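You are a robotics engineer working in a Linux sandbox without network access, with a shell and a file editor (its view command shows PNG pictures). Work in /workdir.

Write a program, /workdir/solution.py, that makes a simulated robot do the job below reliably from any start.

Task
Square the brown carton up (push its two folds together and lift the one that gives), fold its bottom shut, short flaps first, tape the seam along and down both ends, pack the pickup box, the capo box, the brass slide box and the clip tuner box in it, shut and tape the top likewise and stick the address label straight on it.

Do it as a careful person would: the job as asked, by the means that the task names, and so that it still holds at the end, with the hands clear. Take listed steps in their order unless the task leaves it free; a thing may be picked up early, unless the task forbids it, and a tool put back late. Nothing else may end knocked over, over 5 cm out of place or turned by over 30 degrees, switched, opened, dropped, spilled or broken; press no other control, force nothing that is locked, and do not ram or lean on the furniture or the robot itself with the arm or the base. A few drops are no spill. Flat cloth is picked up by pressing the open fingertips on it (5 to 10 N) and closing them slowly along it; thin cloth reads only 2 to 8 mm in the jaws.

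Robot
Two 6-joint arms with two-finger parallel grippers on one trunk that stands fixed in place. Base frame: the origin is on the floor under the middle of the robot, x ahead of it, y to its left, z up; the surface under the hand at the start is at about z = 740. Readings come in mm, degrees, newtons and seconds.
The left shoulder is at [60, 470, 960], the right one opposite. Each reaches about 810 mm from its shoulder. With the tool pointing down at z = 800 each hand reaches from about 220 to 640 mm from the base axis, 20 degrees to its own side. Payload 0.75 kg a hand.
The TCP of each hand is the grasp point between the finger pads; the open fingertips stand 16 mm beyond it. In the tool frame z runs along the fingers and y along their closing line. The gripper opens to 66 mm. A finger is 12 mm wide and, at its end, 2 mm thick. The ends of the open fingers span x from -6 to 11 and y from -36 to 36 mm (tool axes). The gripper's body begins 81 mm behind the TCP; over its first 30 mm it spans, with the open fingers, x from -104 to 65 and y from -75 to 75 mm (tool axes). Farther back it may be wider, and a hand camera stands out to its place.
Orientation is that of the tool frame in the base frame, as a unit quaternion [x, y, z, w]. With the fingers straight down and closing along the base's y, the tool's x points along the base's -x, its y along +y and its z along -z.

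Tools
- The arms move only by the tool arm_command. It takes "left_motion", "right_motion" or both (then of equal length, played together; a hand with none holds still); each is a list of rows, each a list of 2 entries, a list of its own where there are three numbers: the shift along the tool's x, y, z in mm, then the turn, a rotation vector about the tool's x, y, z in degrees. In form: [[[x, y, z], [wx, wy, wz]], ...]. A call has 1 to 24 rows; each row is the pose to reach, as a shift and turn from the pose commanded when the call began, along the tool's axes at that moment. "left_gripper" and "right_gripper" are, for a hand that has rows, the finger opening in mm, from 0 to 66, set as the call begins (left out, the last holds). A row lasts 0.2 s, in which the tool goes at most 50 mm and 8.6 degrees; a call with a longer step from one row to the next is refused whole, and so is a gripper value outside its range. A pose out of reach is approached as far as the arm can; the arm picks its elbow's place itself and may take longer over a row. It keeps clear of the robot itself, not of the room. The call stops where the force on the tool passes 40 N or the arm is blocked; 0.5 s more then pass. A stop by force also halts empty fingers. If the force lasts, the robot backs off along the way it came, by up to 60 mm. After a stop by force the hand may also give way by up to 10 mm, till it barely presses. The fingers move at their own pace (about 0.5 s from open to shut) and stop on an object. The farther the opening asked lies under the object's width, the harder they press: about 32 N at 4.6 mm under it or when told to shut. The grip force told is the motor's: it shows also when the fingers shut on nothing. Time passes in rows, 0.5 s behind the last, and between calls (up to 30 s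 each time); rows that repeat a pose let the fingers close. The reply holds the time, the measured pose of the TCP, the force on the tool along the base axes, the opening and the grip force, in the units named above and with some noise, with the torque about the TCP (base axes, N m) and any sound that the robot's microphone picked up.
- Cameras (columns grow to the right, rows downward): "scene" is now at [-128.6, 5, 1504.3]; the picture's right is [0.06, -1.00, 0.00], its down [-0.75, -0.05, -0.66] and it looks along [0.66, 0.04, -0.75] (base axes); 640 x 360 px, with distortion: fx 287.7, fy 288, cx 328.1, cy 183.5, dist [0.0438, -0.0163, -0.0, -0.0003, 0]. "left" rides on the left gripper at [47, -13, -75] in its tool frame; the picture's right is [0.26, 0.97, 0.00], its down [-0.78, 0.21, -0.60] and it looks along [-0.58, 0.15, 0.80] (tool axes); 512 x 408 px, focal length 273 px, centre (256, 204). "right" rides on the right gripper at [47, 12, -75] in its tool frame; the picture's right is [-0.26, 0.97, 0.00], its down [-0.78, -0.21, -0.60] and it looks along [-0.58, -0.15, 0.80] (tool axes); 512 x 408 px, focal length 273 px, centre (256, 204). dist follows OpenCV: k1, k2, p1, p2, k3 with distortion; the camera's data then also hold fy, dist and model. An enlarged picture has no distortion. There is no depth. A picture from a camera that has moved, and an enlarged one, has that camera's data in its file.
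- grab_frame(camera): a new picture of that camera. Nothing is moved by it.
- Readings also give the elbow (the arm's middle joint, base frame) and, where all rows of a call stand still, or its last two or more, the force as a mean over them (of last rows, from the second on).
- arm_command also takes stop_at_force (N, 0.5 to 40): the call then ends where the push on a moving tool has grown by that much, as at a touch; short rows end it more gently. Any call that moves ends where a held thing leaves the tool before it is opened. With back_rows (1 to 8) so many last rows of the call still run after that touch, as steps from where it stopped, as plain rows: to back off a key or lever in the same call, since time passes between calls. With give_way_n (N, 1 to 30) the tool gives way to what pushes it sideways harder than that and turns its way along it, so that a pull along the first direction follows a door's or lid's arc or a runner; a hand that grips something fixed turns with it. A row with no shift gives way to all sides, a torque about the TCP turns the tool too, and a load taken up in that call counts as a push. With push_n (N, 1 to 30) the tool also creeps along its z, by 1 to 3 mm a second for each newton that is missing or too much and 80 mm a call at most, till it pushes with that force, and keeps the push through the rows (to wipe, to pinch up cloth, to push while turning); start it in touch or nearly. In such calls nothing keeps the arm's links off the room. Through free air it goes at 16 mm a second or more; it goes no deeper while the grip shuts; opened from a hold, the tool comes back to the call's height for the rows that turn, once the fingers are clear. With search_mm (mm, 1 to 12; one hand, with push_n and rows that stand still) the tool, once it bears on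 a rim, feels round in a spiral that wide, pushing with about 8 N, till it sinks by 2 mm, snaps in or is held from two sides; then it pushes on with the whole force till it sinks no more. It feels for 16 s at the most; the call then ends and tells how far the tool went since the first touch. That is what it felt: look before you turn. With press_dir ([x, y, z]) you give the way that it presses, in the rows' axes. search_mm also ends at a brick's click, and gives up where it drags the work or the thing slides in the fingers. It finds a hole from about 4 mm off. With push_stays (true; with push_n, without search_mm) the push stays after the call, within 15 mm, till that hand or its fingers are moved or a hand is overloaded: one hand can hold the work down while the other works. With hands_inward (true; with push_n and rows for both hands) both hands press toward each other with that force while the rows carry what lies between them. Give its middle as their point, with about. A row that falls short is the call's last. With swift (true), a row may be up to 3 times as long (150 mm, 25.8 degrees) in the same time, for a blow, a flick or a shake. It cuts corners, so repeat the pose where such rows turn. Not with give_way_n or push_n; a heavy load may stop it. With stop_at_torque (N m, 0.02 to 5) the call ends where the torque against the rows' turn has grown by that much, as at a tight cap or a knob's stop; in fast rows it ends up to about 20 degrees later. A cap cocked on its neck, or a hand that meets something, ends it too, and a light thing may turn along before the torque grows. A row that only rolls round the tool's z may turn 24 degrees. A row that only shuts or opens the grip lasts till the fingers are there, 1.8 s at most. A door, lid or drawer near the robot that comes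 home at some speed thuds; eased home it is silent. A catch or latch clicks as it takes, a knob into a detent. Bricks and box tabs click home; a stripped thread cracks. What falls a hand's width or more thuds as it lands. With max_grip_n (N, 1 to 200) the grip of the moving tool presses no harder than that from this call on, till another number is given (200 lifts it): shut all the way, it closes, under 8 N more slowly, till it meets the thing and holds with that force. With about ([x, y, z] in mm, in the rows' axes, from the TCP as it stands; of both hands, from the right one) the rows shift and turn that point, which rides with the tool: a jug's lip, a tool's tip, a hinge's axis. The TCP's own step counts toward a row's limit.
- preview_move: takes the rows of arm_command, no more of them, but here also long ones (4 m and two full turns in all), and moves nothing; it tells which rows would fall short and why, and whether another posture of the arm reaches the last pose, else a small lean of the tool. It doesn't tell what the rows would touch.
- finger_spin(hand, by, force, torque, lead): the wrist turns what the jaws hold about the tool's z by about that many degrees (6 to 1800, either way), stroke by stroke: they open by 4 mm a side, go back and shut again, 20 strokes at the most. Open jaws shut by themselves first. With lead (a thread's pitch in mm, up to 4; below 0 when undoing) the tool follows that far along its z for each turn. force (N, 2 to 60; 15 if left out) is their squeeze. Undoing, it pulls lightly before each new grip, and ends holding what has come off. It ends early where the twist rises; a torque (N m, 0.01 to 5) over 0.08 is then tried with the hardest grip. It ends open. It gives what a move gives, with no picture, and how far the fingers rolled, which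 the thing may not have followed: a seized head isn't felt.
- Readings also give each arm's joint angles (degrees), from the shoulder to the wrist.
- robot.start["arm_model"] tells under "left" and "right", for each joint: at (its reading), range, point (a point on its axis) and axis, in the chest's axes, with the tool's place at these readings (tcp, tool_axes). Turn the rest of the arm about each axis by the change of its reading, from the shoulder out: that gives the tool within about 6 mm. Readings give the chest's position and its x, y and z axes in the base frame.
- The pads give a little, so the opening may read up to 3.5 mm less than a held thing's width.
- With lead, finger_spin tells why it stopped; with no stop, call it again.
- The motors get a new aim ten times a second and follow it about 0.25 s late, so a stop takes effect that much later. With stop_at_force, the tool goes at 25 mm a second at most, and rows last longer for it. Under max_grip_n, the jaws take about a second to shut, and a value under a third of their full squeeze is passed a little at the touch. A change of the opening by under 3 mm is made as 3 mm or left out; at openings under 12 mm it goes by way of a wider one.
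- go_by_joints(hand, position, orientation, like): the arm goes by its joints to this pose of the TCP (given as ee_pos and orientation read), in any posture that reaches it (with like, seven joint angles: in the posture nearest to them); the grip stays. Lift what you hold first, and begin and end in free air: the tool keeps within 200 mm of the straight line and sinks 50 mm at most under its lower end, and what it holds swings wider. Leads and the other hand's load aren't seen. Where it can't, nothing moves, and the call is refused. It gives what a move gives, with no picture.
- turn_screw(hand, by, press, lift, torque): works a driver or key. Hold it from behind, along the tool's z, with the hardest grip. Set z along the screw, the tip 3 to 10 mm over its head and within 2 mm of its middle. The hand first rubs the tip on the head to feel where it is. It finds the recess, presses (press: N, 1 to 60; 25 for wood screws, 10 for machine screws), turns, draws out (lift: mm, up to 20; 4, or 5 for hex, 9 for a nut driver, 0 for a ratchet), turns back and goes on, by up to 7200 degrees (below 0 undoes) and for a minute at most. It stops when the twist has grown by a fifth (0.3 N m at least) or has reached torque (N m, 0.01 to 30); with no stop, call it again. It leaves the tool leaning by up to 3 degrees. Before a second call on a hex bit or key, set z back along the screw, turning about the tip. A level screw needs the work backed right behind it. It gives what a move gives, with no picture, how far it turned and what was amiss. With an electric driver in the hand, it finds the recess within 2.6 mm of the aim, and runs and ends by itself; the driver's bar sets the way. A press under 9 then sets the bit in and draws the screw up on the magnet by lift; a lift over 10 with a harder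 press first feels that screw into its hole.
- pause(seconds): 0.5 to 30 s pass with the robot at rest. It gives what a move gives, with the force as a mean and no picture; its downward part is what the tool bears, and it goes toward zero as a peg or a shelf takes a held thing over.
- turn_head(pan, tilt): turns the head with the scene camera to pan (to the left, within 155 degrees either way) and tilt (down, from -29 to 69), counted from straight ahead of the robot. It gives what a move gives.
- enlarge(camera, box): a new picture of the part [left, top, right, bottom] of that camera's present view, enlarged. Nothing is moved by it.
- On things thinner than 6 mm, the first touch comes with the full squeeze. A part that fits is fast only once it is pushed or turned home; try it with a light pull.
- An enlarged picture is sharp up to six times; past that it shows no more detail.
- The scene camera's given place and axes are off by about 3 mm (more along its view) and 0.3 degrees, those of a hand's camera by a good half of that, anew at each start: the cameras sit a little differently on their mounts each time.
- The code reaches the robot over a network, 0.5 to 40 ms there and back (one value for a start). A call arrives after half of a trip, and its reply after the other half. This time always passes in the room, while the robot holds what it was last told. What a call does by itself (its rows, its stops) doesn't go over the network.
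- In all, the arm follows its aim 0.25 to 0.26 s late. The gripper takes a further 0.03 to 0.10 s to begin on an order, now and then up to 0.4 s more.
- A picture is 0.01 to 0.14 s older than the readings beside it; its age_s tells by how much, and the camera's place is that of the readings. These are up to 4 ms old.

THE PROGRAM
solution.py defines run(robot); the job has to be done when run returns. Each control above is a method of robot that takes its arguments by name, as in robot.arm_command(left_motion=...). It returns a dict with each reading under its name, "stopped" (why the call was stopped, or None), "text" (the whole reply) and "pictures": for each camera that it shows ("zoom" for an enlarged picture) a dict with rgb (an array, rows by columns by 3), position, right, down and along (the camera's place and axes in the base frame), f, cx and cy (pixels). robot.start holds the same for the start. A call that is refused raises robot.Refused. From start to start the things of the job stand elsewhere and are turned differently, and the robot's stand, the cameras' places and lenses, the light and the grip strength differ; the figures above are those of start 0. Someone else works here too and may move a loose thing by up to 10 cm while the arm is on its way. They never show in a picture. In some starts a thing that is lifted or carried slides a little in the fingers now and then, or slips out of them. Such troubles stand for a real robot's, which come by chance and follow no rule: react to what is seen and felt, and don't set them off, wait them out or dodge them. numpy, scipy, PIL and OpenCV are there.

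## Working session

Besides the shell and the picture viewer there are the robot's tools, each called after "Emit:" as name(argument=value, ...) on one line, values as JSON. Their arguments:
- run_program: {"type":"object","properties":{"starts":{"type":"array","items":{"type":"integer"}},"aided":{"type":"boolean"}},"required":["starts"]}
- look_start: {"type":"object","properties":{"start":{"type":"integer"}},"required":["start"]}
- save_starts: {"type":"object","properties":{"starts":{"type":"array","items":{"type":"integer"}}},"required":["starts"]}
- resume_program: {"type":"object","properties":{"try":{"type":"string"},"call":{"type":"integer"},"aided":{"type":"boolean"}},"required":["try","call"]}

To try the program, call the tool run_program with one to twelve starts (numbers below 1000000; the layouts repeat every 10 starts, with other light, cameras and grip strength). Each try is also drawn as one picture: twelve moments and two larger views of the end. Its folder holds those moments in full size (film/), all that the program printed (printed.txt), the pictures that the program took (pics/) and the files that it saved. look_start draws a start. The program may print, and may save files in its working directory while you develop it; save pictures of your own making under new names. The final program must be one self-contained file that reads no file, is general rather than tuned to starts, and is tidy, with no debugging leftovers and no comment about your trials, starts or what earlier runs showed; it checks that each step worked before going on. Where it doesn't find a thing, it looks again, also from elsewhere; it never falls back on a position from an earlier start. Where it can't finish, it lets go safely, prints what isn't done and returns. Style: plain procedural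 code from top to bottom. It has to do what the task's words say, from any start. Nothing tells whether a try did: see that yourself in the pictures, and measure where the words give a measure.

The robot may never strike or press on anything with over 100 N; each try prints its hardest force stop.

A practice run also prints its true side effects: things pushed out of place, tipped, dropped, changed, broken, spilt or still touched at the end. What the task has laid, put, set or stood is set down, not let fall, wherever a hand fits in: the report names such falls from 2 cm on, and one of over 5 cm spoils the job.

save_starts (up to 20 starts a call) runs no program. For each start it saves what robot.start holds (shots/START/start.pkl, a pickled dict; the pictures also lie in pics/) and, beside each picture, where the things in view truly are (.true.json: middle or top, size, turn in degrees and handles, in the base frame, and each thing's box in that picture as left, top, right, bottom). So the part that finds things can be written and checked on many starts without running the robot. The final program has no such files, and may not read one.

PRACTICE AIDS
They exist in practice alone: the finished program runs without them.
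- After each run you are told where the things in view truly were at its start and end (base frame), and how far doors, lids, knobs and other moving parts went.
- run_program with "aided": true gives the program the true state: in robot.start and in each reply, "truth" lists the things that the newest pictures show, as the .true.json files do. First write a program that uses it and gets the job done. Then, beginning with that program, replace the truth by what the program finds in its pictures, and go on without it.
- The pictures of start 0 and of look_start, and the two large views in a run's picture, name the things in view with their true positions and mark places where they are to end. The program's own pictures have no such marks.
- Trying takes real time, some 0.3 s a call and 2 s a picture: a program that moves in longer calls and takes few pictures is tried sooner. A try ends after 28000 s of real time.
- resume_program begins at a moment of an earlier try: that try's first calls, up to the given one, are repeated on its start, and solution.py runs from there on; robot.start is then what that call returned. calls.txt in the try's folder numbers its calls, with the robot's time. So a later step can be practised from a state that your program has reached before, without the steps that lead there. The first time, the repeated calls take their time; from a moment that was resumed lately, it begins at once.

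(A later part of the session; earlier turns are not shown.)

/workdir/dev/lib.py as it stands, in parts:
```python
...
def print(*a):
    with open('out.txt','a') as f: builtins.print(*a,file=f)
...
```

Emit:
run_program(starts=[700,701,702,703,704,705,706,707,708,709], aided=false)

```text
start 700: the program ran to its end; ended at 1304 s after 603 calls; force stops 0; side effects: none; picture: runs/147_start700/film.png
truly, at the start (base frame, mm): brown carton middle [452.0, 88.0, 742.0], turned -81.0 degrees; pickup box middle [623.0, 274.0, 758.0], turned -42.0 degrees; brown carton inside top [408.0, 81.0, 828.0], turned -81.0 degrees; capo box middle [549.0, -303.0, 753.0], turned 36.0 degrees; brass slide box middle [365.0, 306.0, 757.0], turned -17.0 degrees; clip tuner box middle [388.0, -270.0, 755.0], turned 7.0 degrees; address label middle [459.0, 448.0, 815.0], turned -105.0 degrees; brown carton back bottom flap middle [385.0, -94.0, 752.0], turned to 0.0 degrees (shut 90.0, open 0.0); brown carton left bottom flap middle [358.0, 109.0, 749.0], turned to 0.0 degrees (shut 90.0, open 0.0); brown carton left wall middle [447.0, 123.0, 749.0], turned to 2.0 degrees (shut 90.0, open 0.0); label feeder middle [484.0, 441.0, 777.0], turned -105.0 degrees; brown carton front bottom flap middle [359.0, 74.0, 742.0], turned to 0.0 degrees (shut 90.0, open 0.0); brown carton left top flap middle [536.0, 136.0, 749.0], turned to 0.0 degrees (shut 90.0, open 0.0); brown carton back wall middle [477.0, -80.0, 752.0], turned to 178.0 degrees (shut 90.0, open 0.0); brown carton front top flap middle [545.0, 102.0, 742.0], turned to 0.0 degrees (shut 90.0, open 0.0); brown carton back top flap middle [570.0, -66.0, 752.0], turned to 0.0 degrees (shut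 90.0, open 0.0)
truly, at the end (base frame, mm): brown carton middle [455.0, 10.0, 792.0], turned -36.0 degrees; brass slide box middle [443.0, -86.0, 790.0], turned 143.0 degrees; address label middle [431.0, -26.0, 845.0], turned -126.0 degrees; label feeder middle [484.0, 441.0, 777.0], turned -105.0 degrees; red tape gun middle [515.0, -433.0, 769.0], turned 8.0 degrees
truly, parts that move: brown carton back bottom flap turns from 90 (shut) to 0 (open) degrees: 0 at the start, -1.5 to 90.3 on the way, 90 at the end; brown carton left bottom flap turns from 90 (shut) to 0 (open) degrees: 0 at the start, 0 to 120.9 on the way, 89.7 at the end; brown carton left wall turns from 90 (shut) to 0 (open) degrees: 2 at the start, 2 to 135 on the way, 89.6 at the end; brown carton front bottom flap turns from 90 (shut) to 0 (open) degrees: 0 at the start, 0 to 90.3 on the way, 90 at the end; brown carton left top flap turns from 90 (shut) to 0 (open) degrees: 0 at the start, 0 to 105.9 on the way, 90 at the end; brown carton back wall turns from 90 (shut) to 0 (open) degrees: 178 at the start, 45 to 178 on the way, 90.4 at the end; brown carton front top flap turns from 90 (shut) to 0 (open) degrees: 0 at the start, -2.1 to 90.3 on the way, 90.2 at the end; brown carton back top flap turns from 90 (shut) to 0 (open) degrees: 0 at the start, -1.9 to 90.3 on the way, 89.9 at the end
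Done: the carton is packed, taped and labelled.

start 701: the program ran to its end; ended at 1497 s after 714 calls; force stops 0; side effects: none; picture: runs/147_start701/film.png
truly, at the start (base frame, mm): brown carton middle [394.0, 128.0, 742.0], turned -119.0 degrees; pickup box middle [364.0, 333.0, 758.0], turned -177.0 degrees; brown carton inside top [355.0, 149.0, 828.0], turned -119.0 degrees; capo box middle [449.0, -220.0, 753.0], turned 6.0 degrees; brass slide box middle [233.0, 295.0, 757.0], turned -11.0 degrees; clip tuner box middle [233.0, -230.0, 755.0], turned -13.0 degrees; address label middle [399.0, 472.0, 815.0], turned -66.0 degrees; brown carton back wall middle [313.0, -21.0, 752.0], turned to 178.0 degrees (shut 90.0, open 0.0); brown carton back bottom flap middle [231.0, 23.0, 752.0], turned to 0.0 degrees (shut 90.0, open 0.0); label feeder middle [423.0, 483.0, 777.0], turned -66.0 degrees; brown carton back top flap middle [395.0, -66.0, 752.0], turned to 0.0 degrees (shut 90.0, open 0.0); brown carton front bottom flap middle [312.0, 173.0, 742.0], turned to 0.0 degrees (shut 90.0, open 0.0); brown carton left wall middle [411.0, 159.0, 749.0], turned to 2.0 degrees (shut 90.0, open 0.0); brown carton left bottom flap middle [332.0, 202.0, 749.0], turned to 0.0 degrees (shut 90.0, open 0.0); brown carton front top flap middle [477.0, 83.0, 742.0], turned to 0.0 degrees (shut 90.0, open 0.0); brown carton left top flap middle [490.0, 116.0, 749.0], turned to 0.0 degrees (shut 90.0, open 0.0)
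truly, at the end (base frame, mm): brown carton middle [446.0, 9.0, 792.0], turned -37.0 degrees; brass slide box middle [431.0, -93.0, 790.0], turned 143.0 degrees; address label middle [420.0, -33.0, 845.0], turned -128.0 degrees; label feeder middle [423.0, 483.0, 777.0], turned -66.0 degrees; red tape gun middle [389.0, -395.0, 769.0], turned -7.0 degrees
truly, parts that move: brown carton back wall turns from 90 (shut) to 0 (open) degrees: 178 at the start, 45 to 178 on the way, 90.3 at the end; brown carton back bottom flap turns from 90 (shut) to 0 (open) degrees: 0 at the start, -1.5 to 90.3 on the way, 90 at the end; brown carton back top flap turns from 90 (shut) to 0 (open) degrees: 0 at the start, -1.9 to 90.3 on the way, 89.9 at the end; brown carton front bottom flap turns from 90 (shut) to 0 (open) degrees: 0 at the start, 0 to 90.3 on the way, 90 at the end; brown carton left wall turns from 90 (shut) to 0 (open) degrees: 2 at the start, 2 to 135 on the way, 89.7 at the end; brown carton left bottom flap turns from 90 (shut) to 0 (open) degrees: 0 at the start, 0 to 118.9 on the way, 89.7 at the end; brown carton front top flap turns from 90 (shut) to 0 (open) degrees: 0 at the start, -2.2 to 90.3 on the way, 90.2 at the end; brown carton left top flap turns from 90 (shut) to 0 (open) degrees: 0 at the start, 0 to 106.4 on the way, 90 at the end
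Done: the carton is packed, taped and labelled.

start 702: the program ran to its end; ended at 1301 s after 621 calls; force stops 0; side effects: none; picture: runs/147_start702/film.png
truly, at the start (base frame, mm): pickup box middle [352.0, 341.0, 758.0], turned -57.0 degrees; brown carton inside top [377.0, 80.0, 828.0], turned -101.0 degrees; capo box middle [453.0, -356.0, 753.0], turned -169.0 degrees; brass slide box middle [680.0, 151.0, 757.0], turned -177.0 degrees; clip tuner box middle [350.0, -269.0, 755.0], turned -77.0 degrees; address label middle [565.0, 333.0, 815.0], turned -66.0 degrees; brown carton back wall middle [389.0, -95.0, 752.0], turned to 178.0 degrees (shut 90.0, open 0.0); brown carton back bottom flap middle [297.0, -78.0, 752.0], turned to 0.0 degrees (shut 90.0, open 0.0); brown carton left bottom flap middle [338.0, 123.0, 749.0], turned to 0.0 degrees (shut 90.0, open 0.0); brown carton back top flap middle [482.0, -113.0, 752.0], turned to 0.0 degrees (shut 90.0, open 0.0); brown carton front bottom flap middle [328.0, 89.0, 742.0], turned to 0.0 degrees (shut 90.0, open 0.0); brown carton left wall middle [427.0, 106.0, 749.0], turned to 2.0 degrees (shut 90.0, open 0.0); brown carton front top flap middle [513.0, 54.0, 742.0], turned to 0.0 degrees (shut 90.0, open 0.0); brown carton left top flap middle [515.0, 90.0, 749.0], turned to 0.0 degrees (shut 90.0, open 0.0); label feeder middle [589.0, 344.0, 777.0], turned -66.0 degrees; carton leaflet middle [734.0, -151.0, 873.0], turned -107.0 degrees
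truly, at the end (base frame, mm): brown carton middle [451.0, 10.0, 792.0], turned -37.0 degrees; brass slide box middle [365.0, -33.0, 800.0], turned 142.0 degrees; address label middle [423.0, -28.0, 845.0], turned -127.0 degrees; red tape gun middle [534.0, -484.0, 769.0], turned -1.0 degrees
truly, parts that move: brown carton back wall turns from 90 (shut) to 0 (open) degrees: 178 at the start, 45 to 178 on the way, 90.4 at the end; brown carton back bottom flap turns from 90 (shut) to 0 (open) degrees: 0 at the start, -2.2 to 90.3 on the way, 90 at the end; brown carton left bottom flap turns from 90 (shut) to 0 (open) degrees: 0 at the start, 0 to 119.6 on the way, 89.7 at the end; brown carton back top flap turns from 90 (shut) to 0 (open) degrees: 0 at the start, -3 to 90.3 on the way, 89.9 at the end; brown carton front bottom flap turns from 90 (shut) to 0 (open) degrees: 0 at the start, 0 to 90.3 on the way, 90 at the end; brown carton left wall turns from 90 (shut) to 0 (open) degrees: 2 at the start, 2 to 135 on the way, 89.6 at the end; brown carton front top flap turns from 90 (shut) to 0 (open) degrees: 0 at the start, -1.6 to 90.3 on the way, 90.2 at the end; brown carton left top flap turns from 90 (shut) to 0 (open) degrees: 0 at the start, 0 to 103.9 on the way, 89.9 at the end
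Done: the carton is packed, taped and labelled.

start 703: the program ran to its end; ended at 1371 s after 658 calls; force stops 0; side effects: none; picture: runs/147_start703/film.png
truly, at the start (base frame, mm): brown carton middle [440.0, 135.0, 742.0], turned -90.0 degrees; pickup box middle [465.0, 320.0, 758.0], turned -2.0 degrees; brown carton inside top [395.0, 135.0, 828.0], turned -90.0 degrees; capo box middle [465.0, -218.0, 753.0], turned 2.0 degrees; brass slide box middle [353.0, 358.0, 757.0], turned -42.0 degrees; clip tuner box middle [340.0, -225.0, 755.0], turned 4.0 degrees; address label middle [475.0, 440.0, 815.0], turned -90.0 degrees; label feeder middle [501.0, 440.0, 777.0], turned -90.0 degrees; brown carton back bottom flap middle [346.0, -35.0, 752.0], turned to 0.0 degrees (shut 90.0, open 0.0); brown carton back wall middle [440.0, -35.0, 752.0], turned to 178.0 degrees (shut 90.0, open 0.0); brown carton back top flap middle [534.0, -35.0, 752.0], turned to 0.0 degrees (shut 90.0, open 0.0); brown carton front bottom flap middle [346.0, 135.0, 742.0], turned to 0.0 degrees (shut 90.0, open 0.0); brown carton left bottom flap middle [350.0, 170.0, 749.0], turned to 0.0 degrees (shut 90.0, open 0.0); brown carton left wall middle [440.0, 170.0, 749.0], turned to 2.0 degrees (shut 90.0, open 0.0); brown carton left top flap middle [530.0, 170.0, 749.0], turned to 0.0 degrees (shut 90.0, open 0.0); brown carton front top flap middle [534.0, 135.0, 742.0], turned to 0.0 degrees (shut 90.0, open 0.0)
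truly, at the end (base frame, mm): brown carton middle [457.0, 13.0, 792.0], turned -37.0 degrees; brass slide box middle [372.0, -29.0, 800.0], turned -37.0 degrees; address label middle [433.0, -24.0, 845.0], turned -127.0 degrees; label feeder middle [501.0, 440.0, 777.0], turned -90.0 degrees; red tape gun middle [476.0, -353.0, 769.0], turned 9.0 degrees
truly, parts that move: brown carton back bottom flap turns from 90 (shut) to 0 (open) degrees: 0 at the start, -1.9 to 90.3 on the way, 90 at the end; brown carton back wall turns from 90 (shut) to 0 (open) degrees: 178 at the start, 45 to 178 on the way, 90.5 at the end; brown carton back top flap turns from 90 (shut) to 0 (open) degrees: 0 at the start, -0.7 to 90.3 on the way, 89.9 at the end; brown carton front bottom flap turns from 90 (shut) to 0 (open) degrees: 0 at the start, 0 to 90.3 on the way, 90 at the end; brown carton left bottom flap turns from 90 (shut) to 0 (open) degrees: 0 at the start, 0 to 118.5 on the way, 89.7 at the end; brown carton left wall turns from 90 (shut) to 0 (open) degrees: 2 at the start, 2 to 135 on the way, 89.5 at the end; brown carton left top flap turns from 90 (shut) to 0 (open) degrees: 0 at the start, 0 to 103.8 on the way, 90 at the end; brown carton front top flap turns from 90 (shut) to 0 (open) degrees: 0 at the start, -1.4 to 90.3 on the way, 90.2 at the end
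Done: the carton is packed, taped and labelled.

start 704: the program ran to its end; ended at 1385 s after 665 calls; force stops 1, the hardest at 40 N; side effects: none; picture: runs/147_start704/film.png
truly, at the start (base frame, mm): pickup box middle [402.0, 328.0, 758.0], turned -12.0 degrees; brown carton inside top [326.0, 102.0, 828.0], turned -91.0 degrees; capo box middle [461.0, -228.0, 753.0], turned 4.0 degrees; brass slide box middle [346.0, 428.0, 757.0], turned 152.0 degrees; clip tuner box middle [343.0, -226.0, 755.0], turned 158.0 degrees; address label middle [558.0, 421.0, 815.0], turned -120.0 degrees; brown carton back bottom flap middle [274.0, -67.0, 752.0], turned to 0.0 degrees (shut 90.0, open 0.0); brown carton back wall middle [368.0, -68.0, 752.0], turned to 178.0 degrees (shut 90.0, open 0.0); brown carton front bottom flap middle [277.0, 103.0, 742.0], turned to 0.0 degrees (shut 90.0, open 0.0); brown carton left bottom flap middle [281.0, 138.0, 749.0], turned to 0.0 degrees (shut 90.0, open 0.0); brown carton left wall middle [371.0, 137.0, 749.0], turned to 2.0 degrees (shut 90.0, open 0.0); brown carton back top flap middle [461.0, -70.0, 752.0], turned to 0.0 degrees (shut 90.0, open 0.0); brown carton front top flap middle [465.0, 100.0, 742.0], turned to 0.0 degrees (shut 90.0, open 0.0); brown carton left top flap middle [461.0, 135.0, 749.0], turned to 0.0 degrees (shut 90.0, open 0.0); label feeder middle [580.0, 408.0, 777.0], turned -120.0 degrees
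truly, at the end (base frame, mm): brown carton middle [452.0, 16.0, 792.0], turned -36.0 degrees; brass slide box middle [438.0, -80.0, 790.0], turned 143.0 degrees; address label middle [429.0, -19.0, 846.0], turned -126.0 degrees; red tape gun middle [509.0, -383.0, 769.0], turned 22.0 degrees
truly, parts that move: brown carton back bottom flap turns from 90 (shut) to 0 (open) degrees: 0 at the start, -2.3 to 90.3 on the way, 90 at the end; brown carton back wall turns from 90 (shut) to 0 (open) degrees: 178 at the start, 45 to 178 on the way, 90.5 at the end; brown carton front bottom flap turns from 90 (shut) to 0 (open) degrees: 0 at the start, 0 to 90.3 on the way, 90 at the end; brown carton left bottom flap turns from 90 (shut) to 0 (open) degrees: 0 at the start, 0 to 120.4 on the way, 89.7 at the end; brown carton left wall turns from 90 (shut) to 0 (open) degrees: 2 at the start, 2 to 135 on the way, 89.5 at the end; brown carton back top flap turns from 90 (shut) to 0 (open) degrees: 0 at the start, -2.7 to 90.3 on the way, 90 at the end; brown carton front top flap turns from 90 (shut) to 0 (open) degrees: 0 at the start, -1.8 to 90.3 on the way, 90.2 at the end; brown carton left top flap turns from 90 (shut) to 0 (open) degrees: 0 at the start, 0 to 105.6 on the way, 90 at the end
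Trouble in the step 'square the carton up': the left arm was stopped on its way: stopped in row 1 (left hand): the held thing left the tool; the commanded pose is now the measured one.
Done: the carton is packed, taped and labelled.

start 705: the program ran to its end; ended at 1403 s after 661 calls; force stops 0; side effects: none; picture: runs/147_start705/film.png
truly, at the start (base frame, mm): brown carton middle [490.0, 135.0, 742.0], turned -90.0 degrees; pickup box middle [515.0, 320.0, 758.0], turned -2.0 degrees; brown carton inside top [445.0, 135.0, 828.0], turned -90.0 degrees; capo box middle [515.0, -218.0, 753.0], turned 2.0 degrees; brass slide box middle [379.0, 356.0, 757.0], turned -10.0 degrees; clip tuner box middle [390.0, -225.0, 755.0], turned 4.0 degrees; address label middle [525.0, 440.0, 815.0], turned -90.0 degrees; label feeder middle [551.0, 440.0, 777.0], turned -90.0 degrees; brown carton back bottom flap middle [396.0, -35.0, 752.0], turned to 0.0 degrees (shut 90.0, open 0.0); brown carton left bottom flap middle [400.0, 170.0, 749.0], turned to 0.0 degrees (shut 90.0, open 0.0); brown carton left wall middle [490.0, 170.0, 749.0], turned to 2.0 degrees (shut 90.0, open 0.0); brown carton front bottom flap middle [396.0, 135.0, 742.0], turned to 0.0 degrees (shut 90.0, open 0.0); brown carton back wall middle [490.0, -35.0, 752.0], turned to 178.0 degrees (shut 90.0, open 0.0); brown carton left top flap middle [580.0, 170.0, 749.0], turned to 0.0 degrees (shut 90.0, open 0.0); brown carton front top flap middle [584.0, 135.0, 742.0], turned to 0.0 degrees (shut 90.0, open 0.0); brown carton back top flap middle [584.0, -35.0, 752.0], turned to 0.0 degrees (shut 90.0, open 0.0)
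truly, at the end (base frame, mm): brown carton middle [449.0, 17.0, 792.0], turned -37.0 degrees; brass slide box middle [439.0, -86.0, 790.0], turned 143.0 degrees; address label middle [423.0, -25.0, 845.0], turned -128.0 degrees; label feeder middle [551.0, 440.0, 777.0], turned -90.0 degrees
truly, parts that move: brown carton back bottom flap turns from 90 (shut) to 0 (open) degrees: 0 at the start, -1.5 to 90.3 on the way, 90 at the end; brown carton left bottom flap turns from 90 (shut) to 0 (open) degrees: 0 at the start, 0 to 119.9 on the way, 89.7 at the end; brown carton left wall turns from 90 (shut) to 0 (open) degrees: 2 at the start, 2 to 135 on the way, 89.6 at the end; brown carton front bottom flap turns from 90 (shut) to 0 (open) degrees: 0 at the start, 0 to 90.3 on the way, 90 at the end; brown carton back wall turns from 90 (shut) to 0 (open) degrees: 178 at the start, 45 to 178 on the way, 90.4 at the end; brown carton left top flap turns from 90 (shut) to 0 (open) degrees: 0 at the start, 0 to 106.6 on the way, 90 at the end; brown carton front top flap turns from 90 (shut) to 0 (open) degrees: 0 at the start, -2.9 to 90.3 on the way, 90.3 at the end; brown carton back top flap turns from 90 (shut) to 0 (open) degrees: 0 at the start, -2.6 to 90.3 on the way, 89.9 at the end
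Done: the carton is packed, taped and labelled.

start 706: the program ran to its end; ended at 1320 s after 625 calls; force stops 0; side effects: none; picture: runs/147_start706/film.png
truly, at the start (base frame, mm): brown carton middle [476.0, 103.0, 742.0], turned -96.0 degrees; pickup box middle [508.0, 316.0, 758.0], turned 31.0 degrees; brown carton inside top [432.0, 107.0, 828.0], turned -96.0 degrees; capo box middle [403.0, -223.0, 753.0], turned -11.0 degrees; brass slide box middle [394.0, 286.0, 757.0], turned -25.0 degrees; clip tuner box middle [306.0, -239.0, 755.0], turned -98.0 degrees; address label middle [440.0, 471.0, 815.0], turned -74.0 degrees; brown carton left bottom flap middle [390.0, 147.0, 749.0], turned to 0.0 degrees (shut 90.0, open 0.0); brown carton front bottom flap middle [383.0, 112.0, 742.0], turned to 0.0 degrees (shut 90.0, open 0.0); brown carton back bottom flap middle [366.0, -57.0, 752.0], turned to 0.0 degrees (shut 90.0, open 0.0); brown carton left wall middle [480.0, 138.0, 749.0], turned to 2.0 degrees (shut 90.0, open 0.0); brown carton back wall middle [459.0, -66.0, 752.0], turned to 178.0 degrees (shut 90.0, open 0.0); label feeder middle [465.0, 478.0, 777.0], turned -74.0 degrees; brown carton left top flap middle [569.0, 129.0, 749.0], turned to 0.0 degrees (shut 90.0, open 0.0); brown carton front top flap middle [569.0, 93.0, 742.0], turned to 0.0 degrees (shut 90.0, open 0.0); brown carton back top flap middle [552.0, -76.0, 752.0], turned to 0.0 degrees (shut 90.0, open 0.0)
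truly, at the end (base frame, mm): brown carton middle [450.0, 7.0, 792.0], turned -37.0 degrees; brass slide box middle [436.0, -91.0, 790.0], turned 142.0 degrees; address label middle [426.0, -33.0, 845.0], turned -127.0 degrees; label feeder middle [465.0, 478.0, 777.0], turned -74.0 degrees
truly, parts that move: brown carton left bottom flap turns from 90 (shut) to 0 (open) degrees: 0 at the start, 0 to 119 on the way, 89.7 at the end; brown carton front bottom flap turns from 90 (shut) to 0 (open) degrees: 0 at the start, 0 to 90.3 on the way, 90 at the end; brown carton back bottom flap turns from 90 (shut) to 0 (open) degrees: 0 at the start, -1.7 to 90.3 on the way, 90 at the end; brown carton left wall turns from 90 (shut) to 0 (open) degrees: 2 at the start, 2 to 135 on the way, 89.7 at the end; brown carton back wall turns from 90 (shut) to 0 (open) degrees: 178 at the start, 45 to 178 on the way, 90.3 at the end; brown carton left top flap turns from 90 (shut) to 0 (open) degrees: 0 at the start, 0 to 106.6 on the way, 90 at the end; brown carton front top flap turns from 90 (shut) to 0 (open) degrees: 0 at the start, -1.8 to 90.3 on the way, 90.2 at the end; brown carton back top flap turns from 90 (shut) to 0 (open) degrees: 0 at the start, -2.6 to 90.3 on the way, 89.9 at the end
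Done: the carton is packed, taped and labelled.

start 707: the program ran to its end; ended at 1466 s after 713 calls; force stops 0; side effects: none; picture: runs/147_start707/film.png
truly, at the start (base frame, mm): brown carton middle [390.0, 135.0, 742.0], turned -90.0 degrees; pickup box middle [314.0, 406.0, 758.0], turned -5.0 degrees; brown carton inside top [345.0, 135.0, 828.0], turned -90.0 degrees; capo box middle [415.0, -218.0, 753.0], turned 2.0 degrees; brass slide box middle [384.0, 296.0, 757.0], turned 150.0 degrees; clip tuner box middle [290.0, -225.0, 755.0], turned 4.0 degrees; address label middle [425.0, 440.0, 815.0], turned -90.0 degrees; brown carton back wall middle [390.0, -35.0, 752.0], turned to 178.0 degrees (shut 90.0, open 0.0); brown carton back bottom flap middle [296.0, -35.0, 752.0], turned to 0.0 degrees (shut 90.0, open 0.0); brown carton left bottom flap middle [300.0, 170.0, 749.0], turned to 0.0 degrees (shut 90.0, open 0.0); brown carton left wall middle [390.0, 170.0, 749.0], turned to 2.0 degrees (shut 90.0, open 0.0); brown carton front bottom flap middle [296.0, 135.0, 742.0], turned to 0.0 degrees (shut 90.0, open 0.0); label feeder middle [451.0, 440.0, 777.0], turned -90.0 degrees; brown carton back top flap middle [484.0, -35.0, 752.0], turned to 0.0 degrees (shut 90.0, open 0.0); brown carton left top flap middle [480.0, 170.0, 749.0], turned to 0.0 degrees (shut 90.0, open 0.0); brown carton front top flap middle [484.0, 135.0, 742.0], turned to 0.0 degrees (shut 90.0, open 0.0)
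truly, at the end (base frame, mm): brown carton middle [454.0, 13.0, 792.0], turned -37.0 degrees; brass slide box middle [435.0, -83.0, 790.0], turned -37.0 degrees; address label middle [428.0, -25.0, 845.0], turned -127.0 degrees; label feeder middle [451.0, 440.0, 777.0], turned -90.0 degrees; red tape gun middle [426.0, -355.0, 769.0], turned 11.0 degrees
truly, parts that move: brown carton back wall turns from 90 (shut) to 0 (open) degrees: 178 at the start, 45 to 178 on the way, 90.4 at the end; brown carton back bottom flap turns from 90 (shut) to 0 (open) degrees: 0 at the start, -2.2 to 90.3 on the way, 90 at the end; brown carton left bottom flap turns from 90 (shut) to 0 (open) degrees: 0 at the start, 0 to 118.2 on the way, 89.7 at the end; brown carton left wall turns from 90 (shut) to 0 (open) degrees: 2 at the start, 2 to 135 on the way, 89.6 at the end; brown carton front bottom flap turns from 90 (shut) to 0 (open) degrees: 0 at the start, 0 to 90.3 on the way, 90 at the end; brown carton back top flap turns from 90 (shut) to 0 (open) degrees: 0 at the start, -3.1 to 90.3 on the way, 90 at the end; brown carton left top flap turns from 90 (shut) to 0 (open) degrees: 0 at the start, 0 to 105.9 on the way, 90 at the end; brown carton front top flap turns from 90 (shut) to 0 (open) degrees: 0 at the start, -2.5 to 90.3 on the way, 90.2 at the end
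Done: the carton is packed, taped and labelled.

start 708: the program ran to its end; ended at 1449 s after 713 calls; force stops 0; side effects: none; picture: runs/147_start708/film.png
truly, at the start (base frame, mm): brown carton middle [340.0, 135.0, 742.0], turned -90.0 degrees; pickup box middle [365.0, 320.0, 758.0], turned -2.0 degrees; brown carton inside top [295.0, 135.0, 828.0], turned -90.0 degrees; capo box middle [365.0, -218.0, 753.0], turned 2.0 degrees; brass slide box middle [241.0, 356.0, 757.0], turned -155.0 degrees; clip tuner box middle [240.0, -225.0, 755.0], turned 4.0 degrees; address label middle [375.0, 440.0, 815.0], turned -90.0 degrees; brown carton back bottom flap middle [246.0, -35.0, 752.0], turned to 0.0 degrees (shut 90.0, open 0.0); brown carton back wall middle [340.0, -35.0, 752.0], turned to 178.0 degrees (shut 90.0, open 0.0); brown carton front bottom flap middle [246.0, 135.0, 742.0], turned to 0.0 degrees (shut 90.0, open 0.0); brown carton back top flap middle [434.0, -35.0, 752.0], turned to 0.0 degrees (shut 90.0, open 0.0); brown carton left bottom flap middle [250.0, 170.0, 749.0], turned to 0.0 degrees (shut 90.0, open 0.0); brown carton left wall middle [340.0, 170.0, 749.0], turned to 2.0 degrees (shut 90.0, open 0.0); label feeder middle [401.0, 440.0, 777.0], turned -90.0 degrees; brown carton front top flap middle [434.0, 135.0, 742.0], turned to 0.0 degrees (shut 90.0, open 0.0); brown carton left top flap middle [430.0, 170.0, 749.0], turned to 0.0 degrees (shut 90.0, open 0.0)
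truly, at the end (base frame, mm): brown carton middle [451.0, 13.0, 792.0], turned -37.0 degrees; brass slide box middle [359.0, -30.0, 800.0], turned 143.0 degrees; address label middle [425.0, -26.0, 845.0], turned -128.0 degrees; label feeder middle [401.0, 440.0, 777.0], turned -90.0 degrees; red tape gun middle [360.0, -349.0, 769.0], turned 10.0 degrees
truly, parts that move: brown carton back bottom flap turns from 90 (shut) to 0 (open) degrees: 0 at the start, -1.7 to 90.3 on the way, 90 at the end; brown carton back wall turns from 90 (shut) to 0 (open) degrees: 178 at the start, 45 to 178 on the way, 90.5 at the end; brown carton front bottom flap turns from 90 (shut) to 0 (open) degrees: 0 at the start, 0 to 90.3 on the way, 90 at the end; brown carton back top flap turns from 90 (shut) to 0 (open) degrees: 0 at the start, -2.3 to 90.3 on the way, 89.9 at the end; brown carton left bottom flap turns from 90 (shut) to 0 (open) degrees: 0 at the start, 0 to 121.6 on the way, 89.7 at the end; brown carton left wall turns from 90 (shut) to 0 (open) degrees: 2 at the start, 2 to 135 on the way, 89.5 at the end; brown carton front top flap turns from 90 (shut) to 0 (open) degrees: 0 at the start, -1.5 to 90.3 on the way, 90.2 at the end; brown carton left top flap turns from 90 (shut) to 0 (open) degrees: 0 at the start, 0 to 103.9 on the way, 90 at the end
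Done: the carton is packed, taped and labelled.

start 709: the program ran to its end; ended at 1361 s after 650 calls; force stops 0; side effects: none; picture: runs/147_start709/film.png
truly, at the start (base frame, mm): brown carton middle [427.0, 97.0, 742.0], turned -90.0 degrees; pickup box middle [424.0, 334.0, 758.0], turned 10.0 degrees; brown carton inside top [382.0, 98.0, 828.0], turned -90.0 degrees; capo box middle [505.0, -227.0, 753.0], turned 5.0 degrees; brass slide box middle [317.0, 352.0, 757.0], turned 159.0 degrees; clip tuner box middle [310.0, -243.0, 755.0], turned -8.0 degrees; address label middle [582.0, 398.0, 815.0], turned -91.0 degrees; brown carton back bottom flap middle [331.0, -72.0, 752.0], turned to 0.0 degrees (shut 90.0, open 0.0); brown carton back wall middle [425.0, -73.0, 752.0], turned to 178.0 degrees (shut 90.0, open 0.0); label feeder middle [608.0, 398.0, 777.0], turned -91.0 degrees; brown carton back top flap middle [519.0, -74.0, 752.0], turned to 0.0 degrees (shut 90.0, open 0.0); brown carton front bottom flap middle [333.0, 98.0, 742.0], turned to 0.0 degrees (shut 90.0, open 0.0); brown carton left bottom flap middle [337.0, 133.0, 749.0], turned to 0.0 degrees (shut 90.0, open 0.0); brown carton left wall middle [427.0, 132.0, 749.0], turned to 2.0 degrees (shut 90.0, open 0.0); brown carton left top flap middle [517.0, 132.0, 749.0], turned to 0.0 degrees (shut 90.0, open 0.0); brown carton front top flap middle [520.0, 96.0, 742.0], turned to 0.0 degrees (shut 90.0, open 0.0)
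truly, at the end (base frame, mm): brown carton middle [459.0, 10.0, 792.0], turned -37.0 degrees; brass slide box middle [439.0, -89.0, 790.0], turned -38.0 degrees; address label middle [429.0, -28.0, 845.0], turned -128.0 degrees
truly, parts that move: brown carton back bottom flap turns from 90 (shut) to 0 (open) degrees: 0 at the start, -1.5 to 90.3 on the way, 90 at the end; brown carton back wall turns from 90 (shut) to 0 (open) degrees: 178 at the start, 45 to 178 on the way, 90.3 at the end; brown carton back top flap turns from 90 (shut) to 0 (open) degrees: 0 at the start, -1.2 to 90.3 on the way, 89.9 at the end; brown carton front bottom flap turns from 90 (shut) to 0 (open) degrees: 0 at the start, 0 to 90.3 on the way, 90 at the end; brown carton left bottom flap turns from 90 (shut) to 0 (open) degrees: 0 at the start, 0 to 118.1 on the way, 89.7 at the end; brown carton left wall turns from 90 (shut) to 0 (open) degrees: 2 at the start, 2 to 135 on the way, 89.6 at the end; brown carton left top flap turns from 90 (shut) to 0 (open) degrees: 0 at the start, 0 to 104 on the way, 90 at the end; brown carton front top flap turns from 90 (shut) to 0 (open) degrees: 0 at the start, -2.4 to 90.3 on the way, 90.2 at the end
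Done: the carton is packed, taped and labelled.
```

```bash
cd /workdir; ls runs/147_start700 runs/147_start700/film; python3 - <<'E'
from PIL import Image
import glob
ims=[]
for s in range(700,710):
    f=sorted(glob.glob(f'runs/147_start{s}/film/*'))
    im=Image.open([x for x in f if '/11' in x][0]); ims.append(im)
print(ims[0].size, f)
w,h=ims[0].size
sc=0.6
W,H=int(w*sc),int(h*sc)
sh=Image.new('RGB',(W*4,H*3))
for i,im in enumerate(ims): sh.paste(im.resize((W,H)),((i%4)*W,(i//4)*H))
sh.save('tmp/a.png'); print(sh.size)
E
grep -n "stop" runs/147_start704/calls.txt | head
```

```text
runs/147_start700:
calls.txt
film
film.png
pics
printed.txt
solution.py

runs/147_start700/film:
00_0s.png
01_36s.png
02_93s.png
03_136s.png
04_195s.png
05_285s.png
06_464s.png
07_640s.png
08_792s.png
09_930s.png
10_1152s.png
11_1304s.png
(640, 400) ['runs/147_start709/film/00_0s.png', 'runs/147_start709/film/01_50s.png', 'runs/147_start709/film/02_92s.png', 'runs/147_start709/film/03_153s.png', 'runs/147_start709/film/04_213s.png', 'runs/147_start709/film/05_338s.png', 'runs/147_start709/film/06_472s.png', 'runs/147_start709/film/07_686s.png', 'runs/147_start709/film/08_803s.png', 'runs/147_start709/film/09_990s.png', 'runs/147_start709/film/10_1160s.png', 'runs/147_start709/film/11_1361s.png']
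(1536, 720)
```

View /workdir/runs/147_start704/film.png

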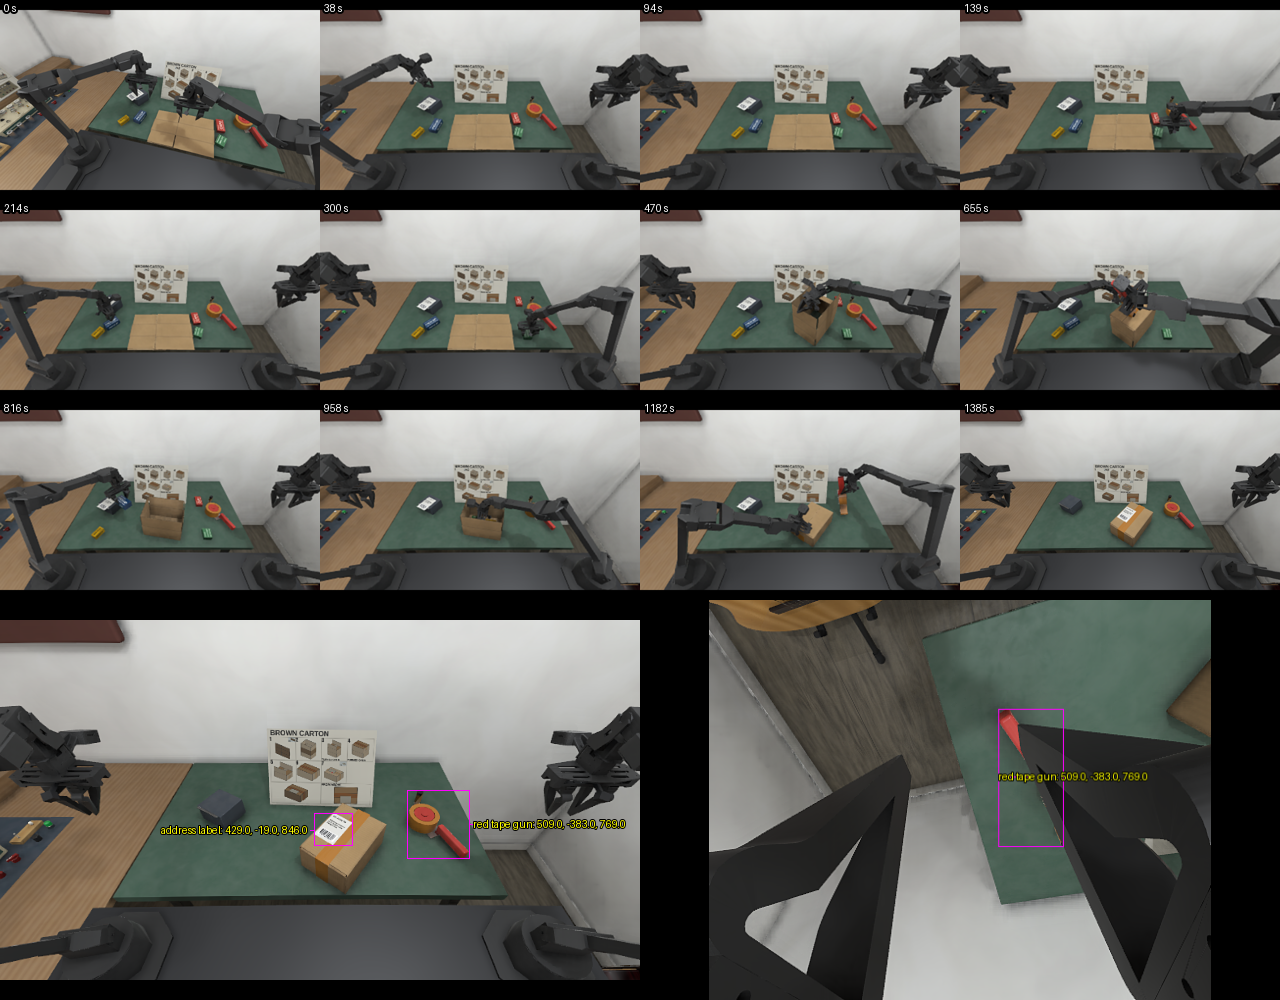

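```bash
cd /workdir; python3 - <<'E'
from PIL import Image
import glob
ims=[]
for s in range(700,710):
    f=sorted(glob.glob(f'runs/147_start{s}/film/11*'))[0]
    im=Image.open(f); ims.append(im)
sh=Image.new('RGB',(400*4,300*3))
for i,im in enumerate(ims): sh.paste(im.crop((240,130,480,310)).resize((400,300),Image.LANCZOS),((i%4)*400,(i//4)*300))
sh.save('tmp/a.png')
E
head -5 runs/147_start704/calls.txt; grep -n -i "stop\|left the" runs/147_start704/calls.txt | head -20; cat runs/147_start704/printed.txt; cat src/60_square.py
```

```text
1 0.8 s go_by_joints
2 1.5 s go_by_joints
3 4.1 s arm_command
4 8.7 s arm_command
5 9.9 s turn_head
Trouble in the step 'square the carton up': the left arm was stopped on its way: stopped in row 1 (left hand): the held thing left the tool; the commanded pose is now the measured one.
Done: the carton is packed, taped and labelled.


# ---------------------------------------------------------------- squaring the carton up

def see_tube():
    found = seek(find_tube, vec(430, 20, TABLE + 60))
    need(found is not None, "the carton was not found")
    fold, angle = found[:2]
    left, right = min(0, WIDTH * cos(angle)), max(0, WIDTH * cos(angle)) + LENGTH
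    S.blocks["carton"] = block(fold @ pose(X * (left + right) / 2), (right - left + 4, TUBE, WIDTH * sin(angle) + 7))
    return fold, angle


def at_folds(fold, angle, squeeze=0.0, off=vec(0, 0, 0)):
    """The left fingertips at the crease of the left fold, the right fingers against the fold that is to rise."""
    yaw, u = bearing(fold[:, 0]), fold[:3, 0]
    slant = pointing(yaw + np.interp(angle, (40, 85), (25, 0)), 43 + angle / 32) @ turn(UP, 90)
    up_wall = vec(cos(angle), 0, sin(angle)) * np.interp(angle, (30, 50), (0, 8))
    left = tip_at(place(fold, vec(-4, 0, 3.5) + up_wall + off * (-1, 1, 1)), slant)
    over = np.interp(angle, (55, 90), (0, 1))
    rising = vec(LENGTH + 3 + WIDTH * cos(angle) + 9 * over, 0, max(2, WIDTH * sin(angle) - 6))
    right = tip_at(place(fold, rising + off), pointing(yaw + 180, 12 - 27 * over))
    return {"left": (left, u * squeeze), "right": (right, -u * squeeze - UP * 4.5 * over)}


def move_both(stations, **options):
    return move(**{hand: [station[hand] for station in stations] for hand in HANDS}, **options)


def fingertips(hand):
    return place(actual(hand), TIP)


def on_top_wall(hand, fold, angle, height=0.0, force=0.0):
    """A hand's open fingertips on the lying tube's upper wall, near its own end of it."""
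    along, tool = (45, (0, 25)) if hand == "left" else (212, (180, 30))
    point = place(fold, (along + WIDTH * cos(angle), 0, 6 + WIDTH * sin(angle) + height))
    return tip_at(point, pointing(bearing(fold[:, 0]) + tool[0], tool[1])), -UP * force


def flat_zone(fold):
    """Points that the flat carton takes up, and the hands as they come to its folds."""
    fingers = [place(at_folds(fold, 2, off=X * out)[hand][0], hand_points(gap))
               for hand, gap in zip(HANDS, (0, 40)) for out in (0, 12)]
    return np.vstack(fingers + [place(fold, list(product(np.linspace(0, 410, 11), np.linspace(-135, 135, 7), [8])))])


def work_zone():
    """Points over the table where the carton will stand or bar the way, and at the tape gun and the hand on it."""
    area = vec(*[(S.work[0, 3] + x, y, TABLE + 20) for x in range(-155, 311, 31) for y in range(-222, 182, 31)])
    gun = gun_spot(S.gun)
    return np.vstack([area, place(gun, np.vstack([ROLL[:16, 0], [0 * X]])), gun_hand_points(gun)])


def place_to_open(fold):
    """Where the flat carton can be opened well: where it is, or else as near to that as can be."""
    fixed = [S.blocks[name] for name in ("feeder", "leaflet", "stand", *GUN_PARTS)]

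    def merit(spot):
        x, y, _ = place(spot, X * 205)
        off_middle = max(abs(x - S.work[0, 3] - 15) - 80, abs(y - 10) - 70, 0)
        askew = max(abs(bearing(spot[:, 0]) + 90) - 12, 0)
        return min(clearance(flat_zone(spot), fixed), 5 if spot is fold else 12) - off_middle - askew

    if merit(fold) >= 5:
        return fold
    spots = [flat_pose(S.work[0, 3] + x, y, yaw) @ pose(-X * 205)
             for x, y, yaw in product(range(-45, 76, 15), range(-30, 61, 15), (-82, -90, -98))]
    best = max(spots, key=lambda spot: merit(spot) - apart(spot, fold) / 40 - turned(spot, fold) / 20)
    return best if merit(best) > merit(fold) + 4 else fold


def on_flat(fold, angle, height=0.0, force=0.0):
    """Both hands' open fingertips on the nearly flat carton, well apart."""
    slope, yaw = vec(cos(angle), 0, sin(angle)), bearing(fold[:, 0]) + 90
    return {hand: (tip_at(place(fold, spot + UP * (6 + height)), pointing(yaw - SIDE[hand] * 25, 5)), -UP * force)
            for hand, spot in zip(HANDS, (slope * 60, slope * WIDTH + X * 140))}


def drag_flat(seen, angle, goal):
    """Press on the flat carton, on its near side if it lies far off, and slide it to the goal."""
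    nearer = pose(-Y * np.clip(place(seen, X * 310)[0] - 470, 0, 100))
    fold, goal = seen @ nearer, goal @ nearer
    for hand in HANDS:
        travel(hand, on_flat(fold, angle, 60)[hand][0], 60)
    if apart(see_tube()[0], seen) < 14:
        pressed = [on_flat(fold, a, force=5) for a in (angle, angle / 2, 2)]
        move_both([on_flat(fold, angle, 10)] + pressed, step=8, hold=1)
        move_both([on_flat(between(fold, goal, share), 2, force=5) for share in (0.25, 0.5, 0.75, 1)], step=10, swing=2)
        move_both([on_flat(goal, angle, height) for height in (5, 60)], step=12)


def leave_folds(fold, angle, lifted):
    """Let the lifted fold down again and take the hands off."""
    if not S.adrift:
        move_both([at_folds(fold, a, 4) for a in np.linspace(lifted, angle, 5)], step=10)
    move_both([{hand: tip_at(fingertips(hand) + UP * z - fold[:3, 0] * SIDE[hand] * 14, aim(hand)[:3, :3])
                for hand in HANDS} for z in (1, 90)], step=12)


def opened_to(angle):
    """The lying tube, if it is seen to be opened about so far."""
    found = find_tube(look(vec(430, 20, TABLE + 60), 520))
    return found[:2] if found is not None and abs(found[1] - angle) < 15 else None


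def open_tube(seen, angle, squeeze, height):
    """Push the folds together, lift the one that gives and bring the tube to where it will be stood up.

    The flat carton only gives when it is pushed at the height of its crease, so that is felt from the table.
    """
    for hand, gap in zip(HANDS, (0, 40)):
        travel(hand, at_folds(seen, angle, off=vec(12, 0, 60))[hand][0], gap)
    if apart(see_tube()[0], seen) > 14:
        return None
    stopped = move_both([at_folds(seen, angle, off=vec(12, 0, z)) for z in (15, 3, -5)], step=10, hold=1)
    floor = fingertips("left")[2] - TABLE
    if stopped or floor > 9:
        return leave_folds(seen, angle, angle)
    fold, lifted = shifted(seen, UP * (floor + height - 3.5)), max(40, angle + 10)
    touch = [at_folds(fold, angle, off=X * 12), at_folds(fold, angle, 2), at_folds(fold, angle, 6)]
    if move_both(touch, step=4, hold=1):
        return leave_folds(fold, angle, angle)
    angles = np.linspace(angle, lifted, 12)
    stopped = move_both([at_folds(fold, a, np.interp(a, (15, 40), (squeeze, 8))) for a in angles], step=5, hold=1)
    if stopped or not opened_to(lifted):
        return leave_folds(fold, angle, lifted)
    goal = flat_pose(S.work[0, 3], -30, -80) @ pose(-X * LENGTH / 2)
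    stopped = move_both([at_folds(between(fold, goal, share), lifted * (1 - share) + 94 * share, 8 - 5 * share)
                         for share in np.linspace(0, 1, 12)], step=12, swing=3, hold=1)
    return leave_folds(goal, 40, 94) if stopped else opened_to(94) or leave_folds(goal, 40, 94)


def overbend(fold, angle):
    """Bend the tube's creases well past square, so that they spring back to square."""
    u = fold[:3, 0]
    move(left=[shifted(actual("left"), shift) for shift in (-u * 40 + UP * 20, -u * 60 + UP * 200)], step=30)
    move(left=[on_top_wall("left", fold, angle, height) for height in (40, 12)], grips={"left": 60})
    move(left=on_top_wall("left", fold, angle, force=6), step=6, hold=1)
    move(right=[shifted(actual("right"), shift) for shift in (u * 25, u * 40 + UP * 60)])
    move(right=[on_top_wall("right", fold, angle, height) for height in (40, 12)], grips={"right": 60})
    move(right=on_top_wall("right", fold, angle, force=5), step=6, hold=1)
    nudge("left", UP * 40, UP * 90 - u * 220, step=30)
    sway_tube(fold, angle, 146)


def sway_tube(fold, start, end):
    """With the right fingers on the upper wall, lean the tube from one angle to another, and let it come back."""
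    move(right=[on_top_wall("right", fold, angle, force=4) for angle in np.linspace(start, end, 8)], step=14, hold=1)
    move(right=[on_top_wall("right", fold, angle, force=4) for angle in np.linspace(end, 90, 8)], step=14, hold=1)
    move(right=on_top_wall("right", fold, 90, 50), step=8)


def square_carton():
    pushes = cycle([(14, 2.9), (15, 1.9), (15, 3.9), (16, 2.9)])
    survey()
    for _ in range(12):
        park(*HANDS)
        fold, angle = see_tube()
        if abs(angle - 90) < 5:
            return
        if angle > 70:
            travel("right", on_top_wall("right", fold, angle, 40)[0], 60)
            move(right=[on_top_wall("right", fold, angle, 10), on_top_wall("right", fold, angle, force=5)], step=8)
            sway_tube(fold, angle, 145 if angle < 90 else 35)
            continue
        angle, goal = 2.5 if angle < 6 else angle, place_to_open(fold)
        if angle < 6:
            clear_zone(np.vstack([flat_zone(between(fold, goal, share)) for share in (0.5, 1)] + [work_zone()]))
        if goal is not fold:
            drag_flat(fold, angle, goal)
            continue
        opened = open_tube(fold, angle, *next(pushes))
        if opened is not None:
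            overbend(*opened)
    raise Failed("the carton could not be squared up")


def stand_carton():
    """Take the lying tube by its upper bottom flap and stand it, bottom up, at the work place."""
    for _ in range(3):
        fold, angle = see_tube()
        held = pose((WIDTH * cos(angle) - 45, 24 - TUBE, WIDTH + 4), axes(heading(50), UP))
        lying, standing = fold @ pose((LENGTH / 2, TUBE / 2, 0)), S.work @ pose(-Y * (WIDTH / 2 + 2))
        midway = flat_pose(*place(S.work, 0 * X)[:2], bearing(fold[:, 0])) @ pose(-Y * (WIDTH / 2 + 2))
        way = [lying @ held @ pose(-UP * 65), lying @ held]
        way += [between(lying, midway, sin(tilt)) @ pose(UP * 12, turn(X, -tilt)) @ held for tilt in range(0, 91, 10)]
        way += [between(midway, standing, share) @ pose(UP * 12, turn(X, -90)) @ held for share in (0.33, 0.67, 1)]
        way += [standing @ pose(-UP, turn(X, -90)) @ held @ pose(-UP * back) for back in (0, 75)]
        way = max(way, [tool @ pose(0, turn(UP, 180)) for tool in way], key=lambda way: path_joints("left", way)[1])
        travel("left", way[0], 60)
        if apart(see_tube()[0], fold) < 12:
            move(left=way[1], step=15)
            grip("left", 0)
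            move(left=way[2:-2], step=15, swing=5)
            move(left=way[-2], step=5, hold=1)
            grip("left", 50)
            move(left=way[-1], step=15)
            S.blocks["carton"] = block(S.work, (LENGTH, WIDTH, TUBE))
        park("left")
        if see_standing(BOTTOM_UP, [OPEN]) is not None:
            return
    raise Failed("the carton could not be stood on its top")
```

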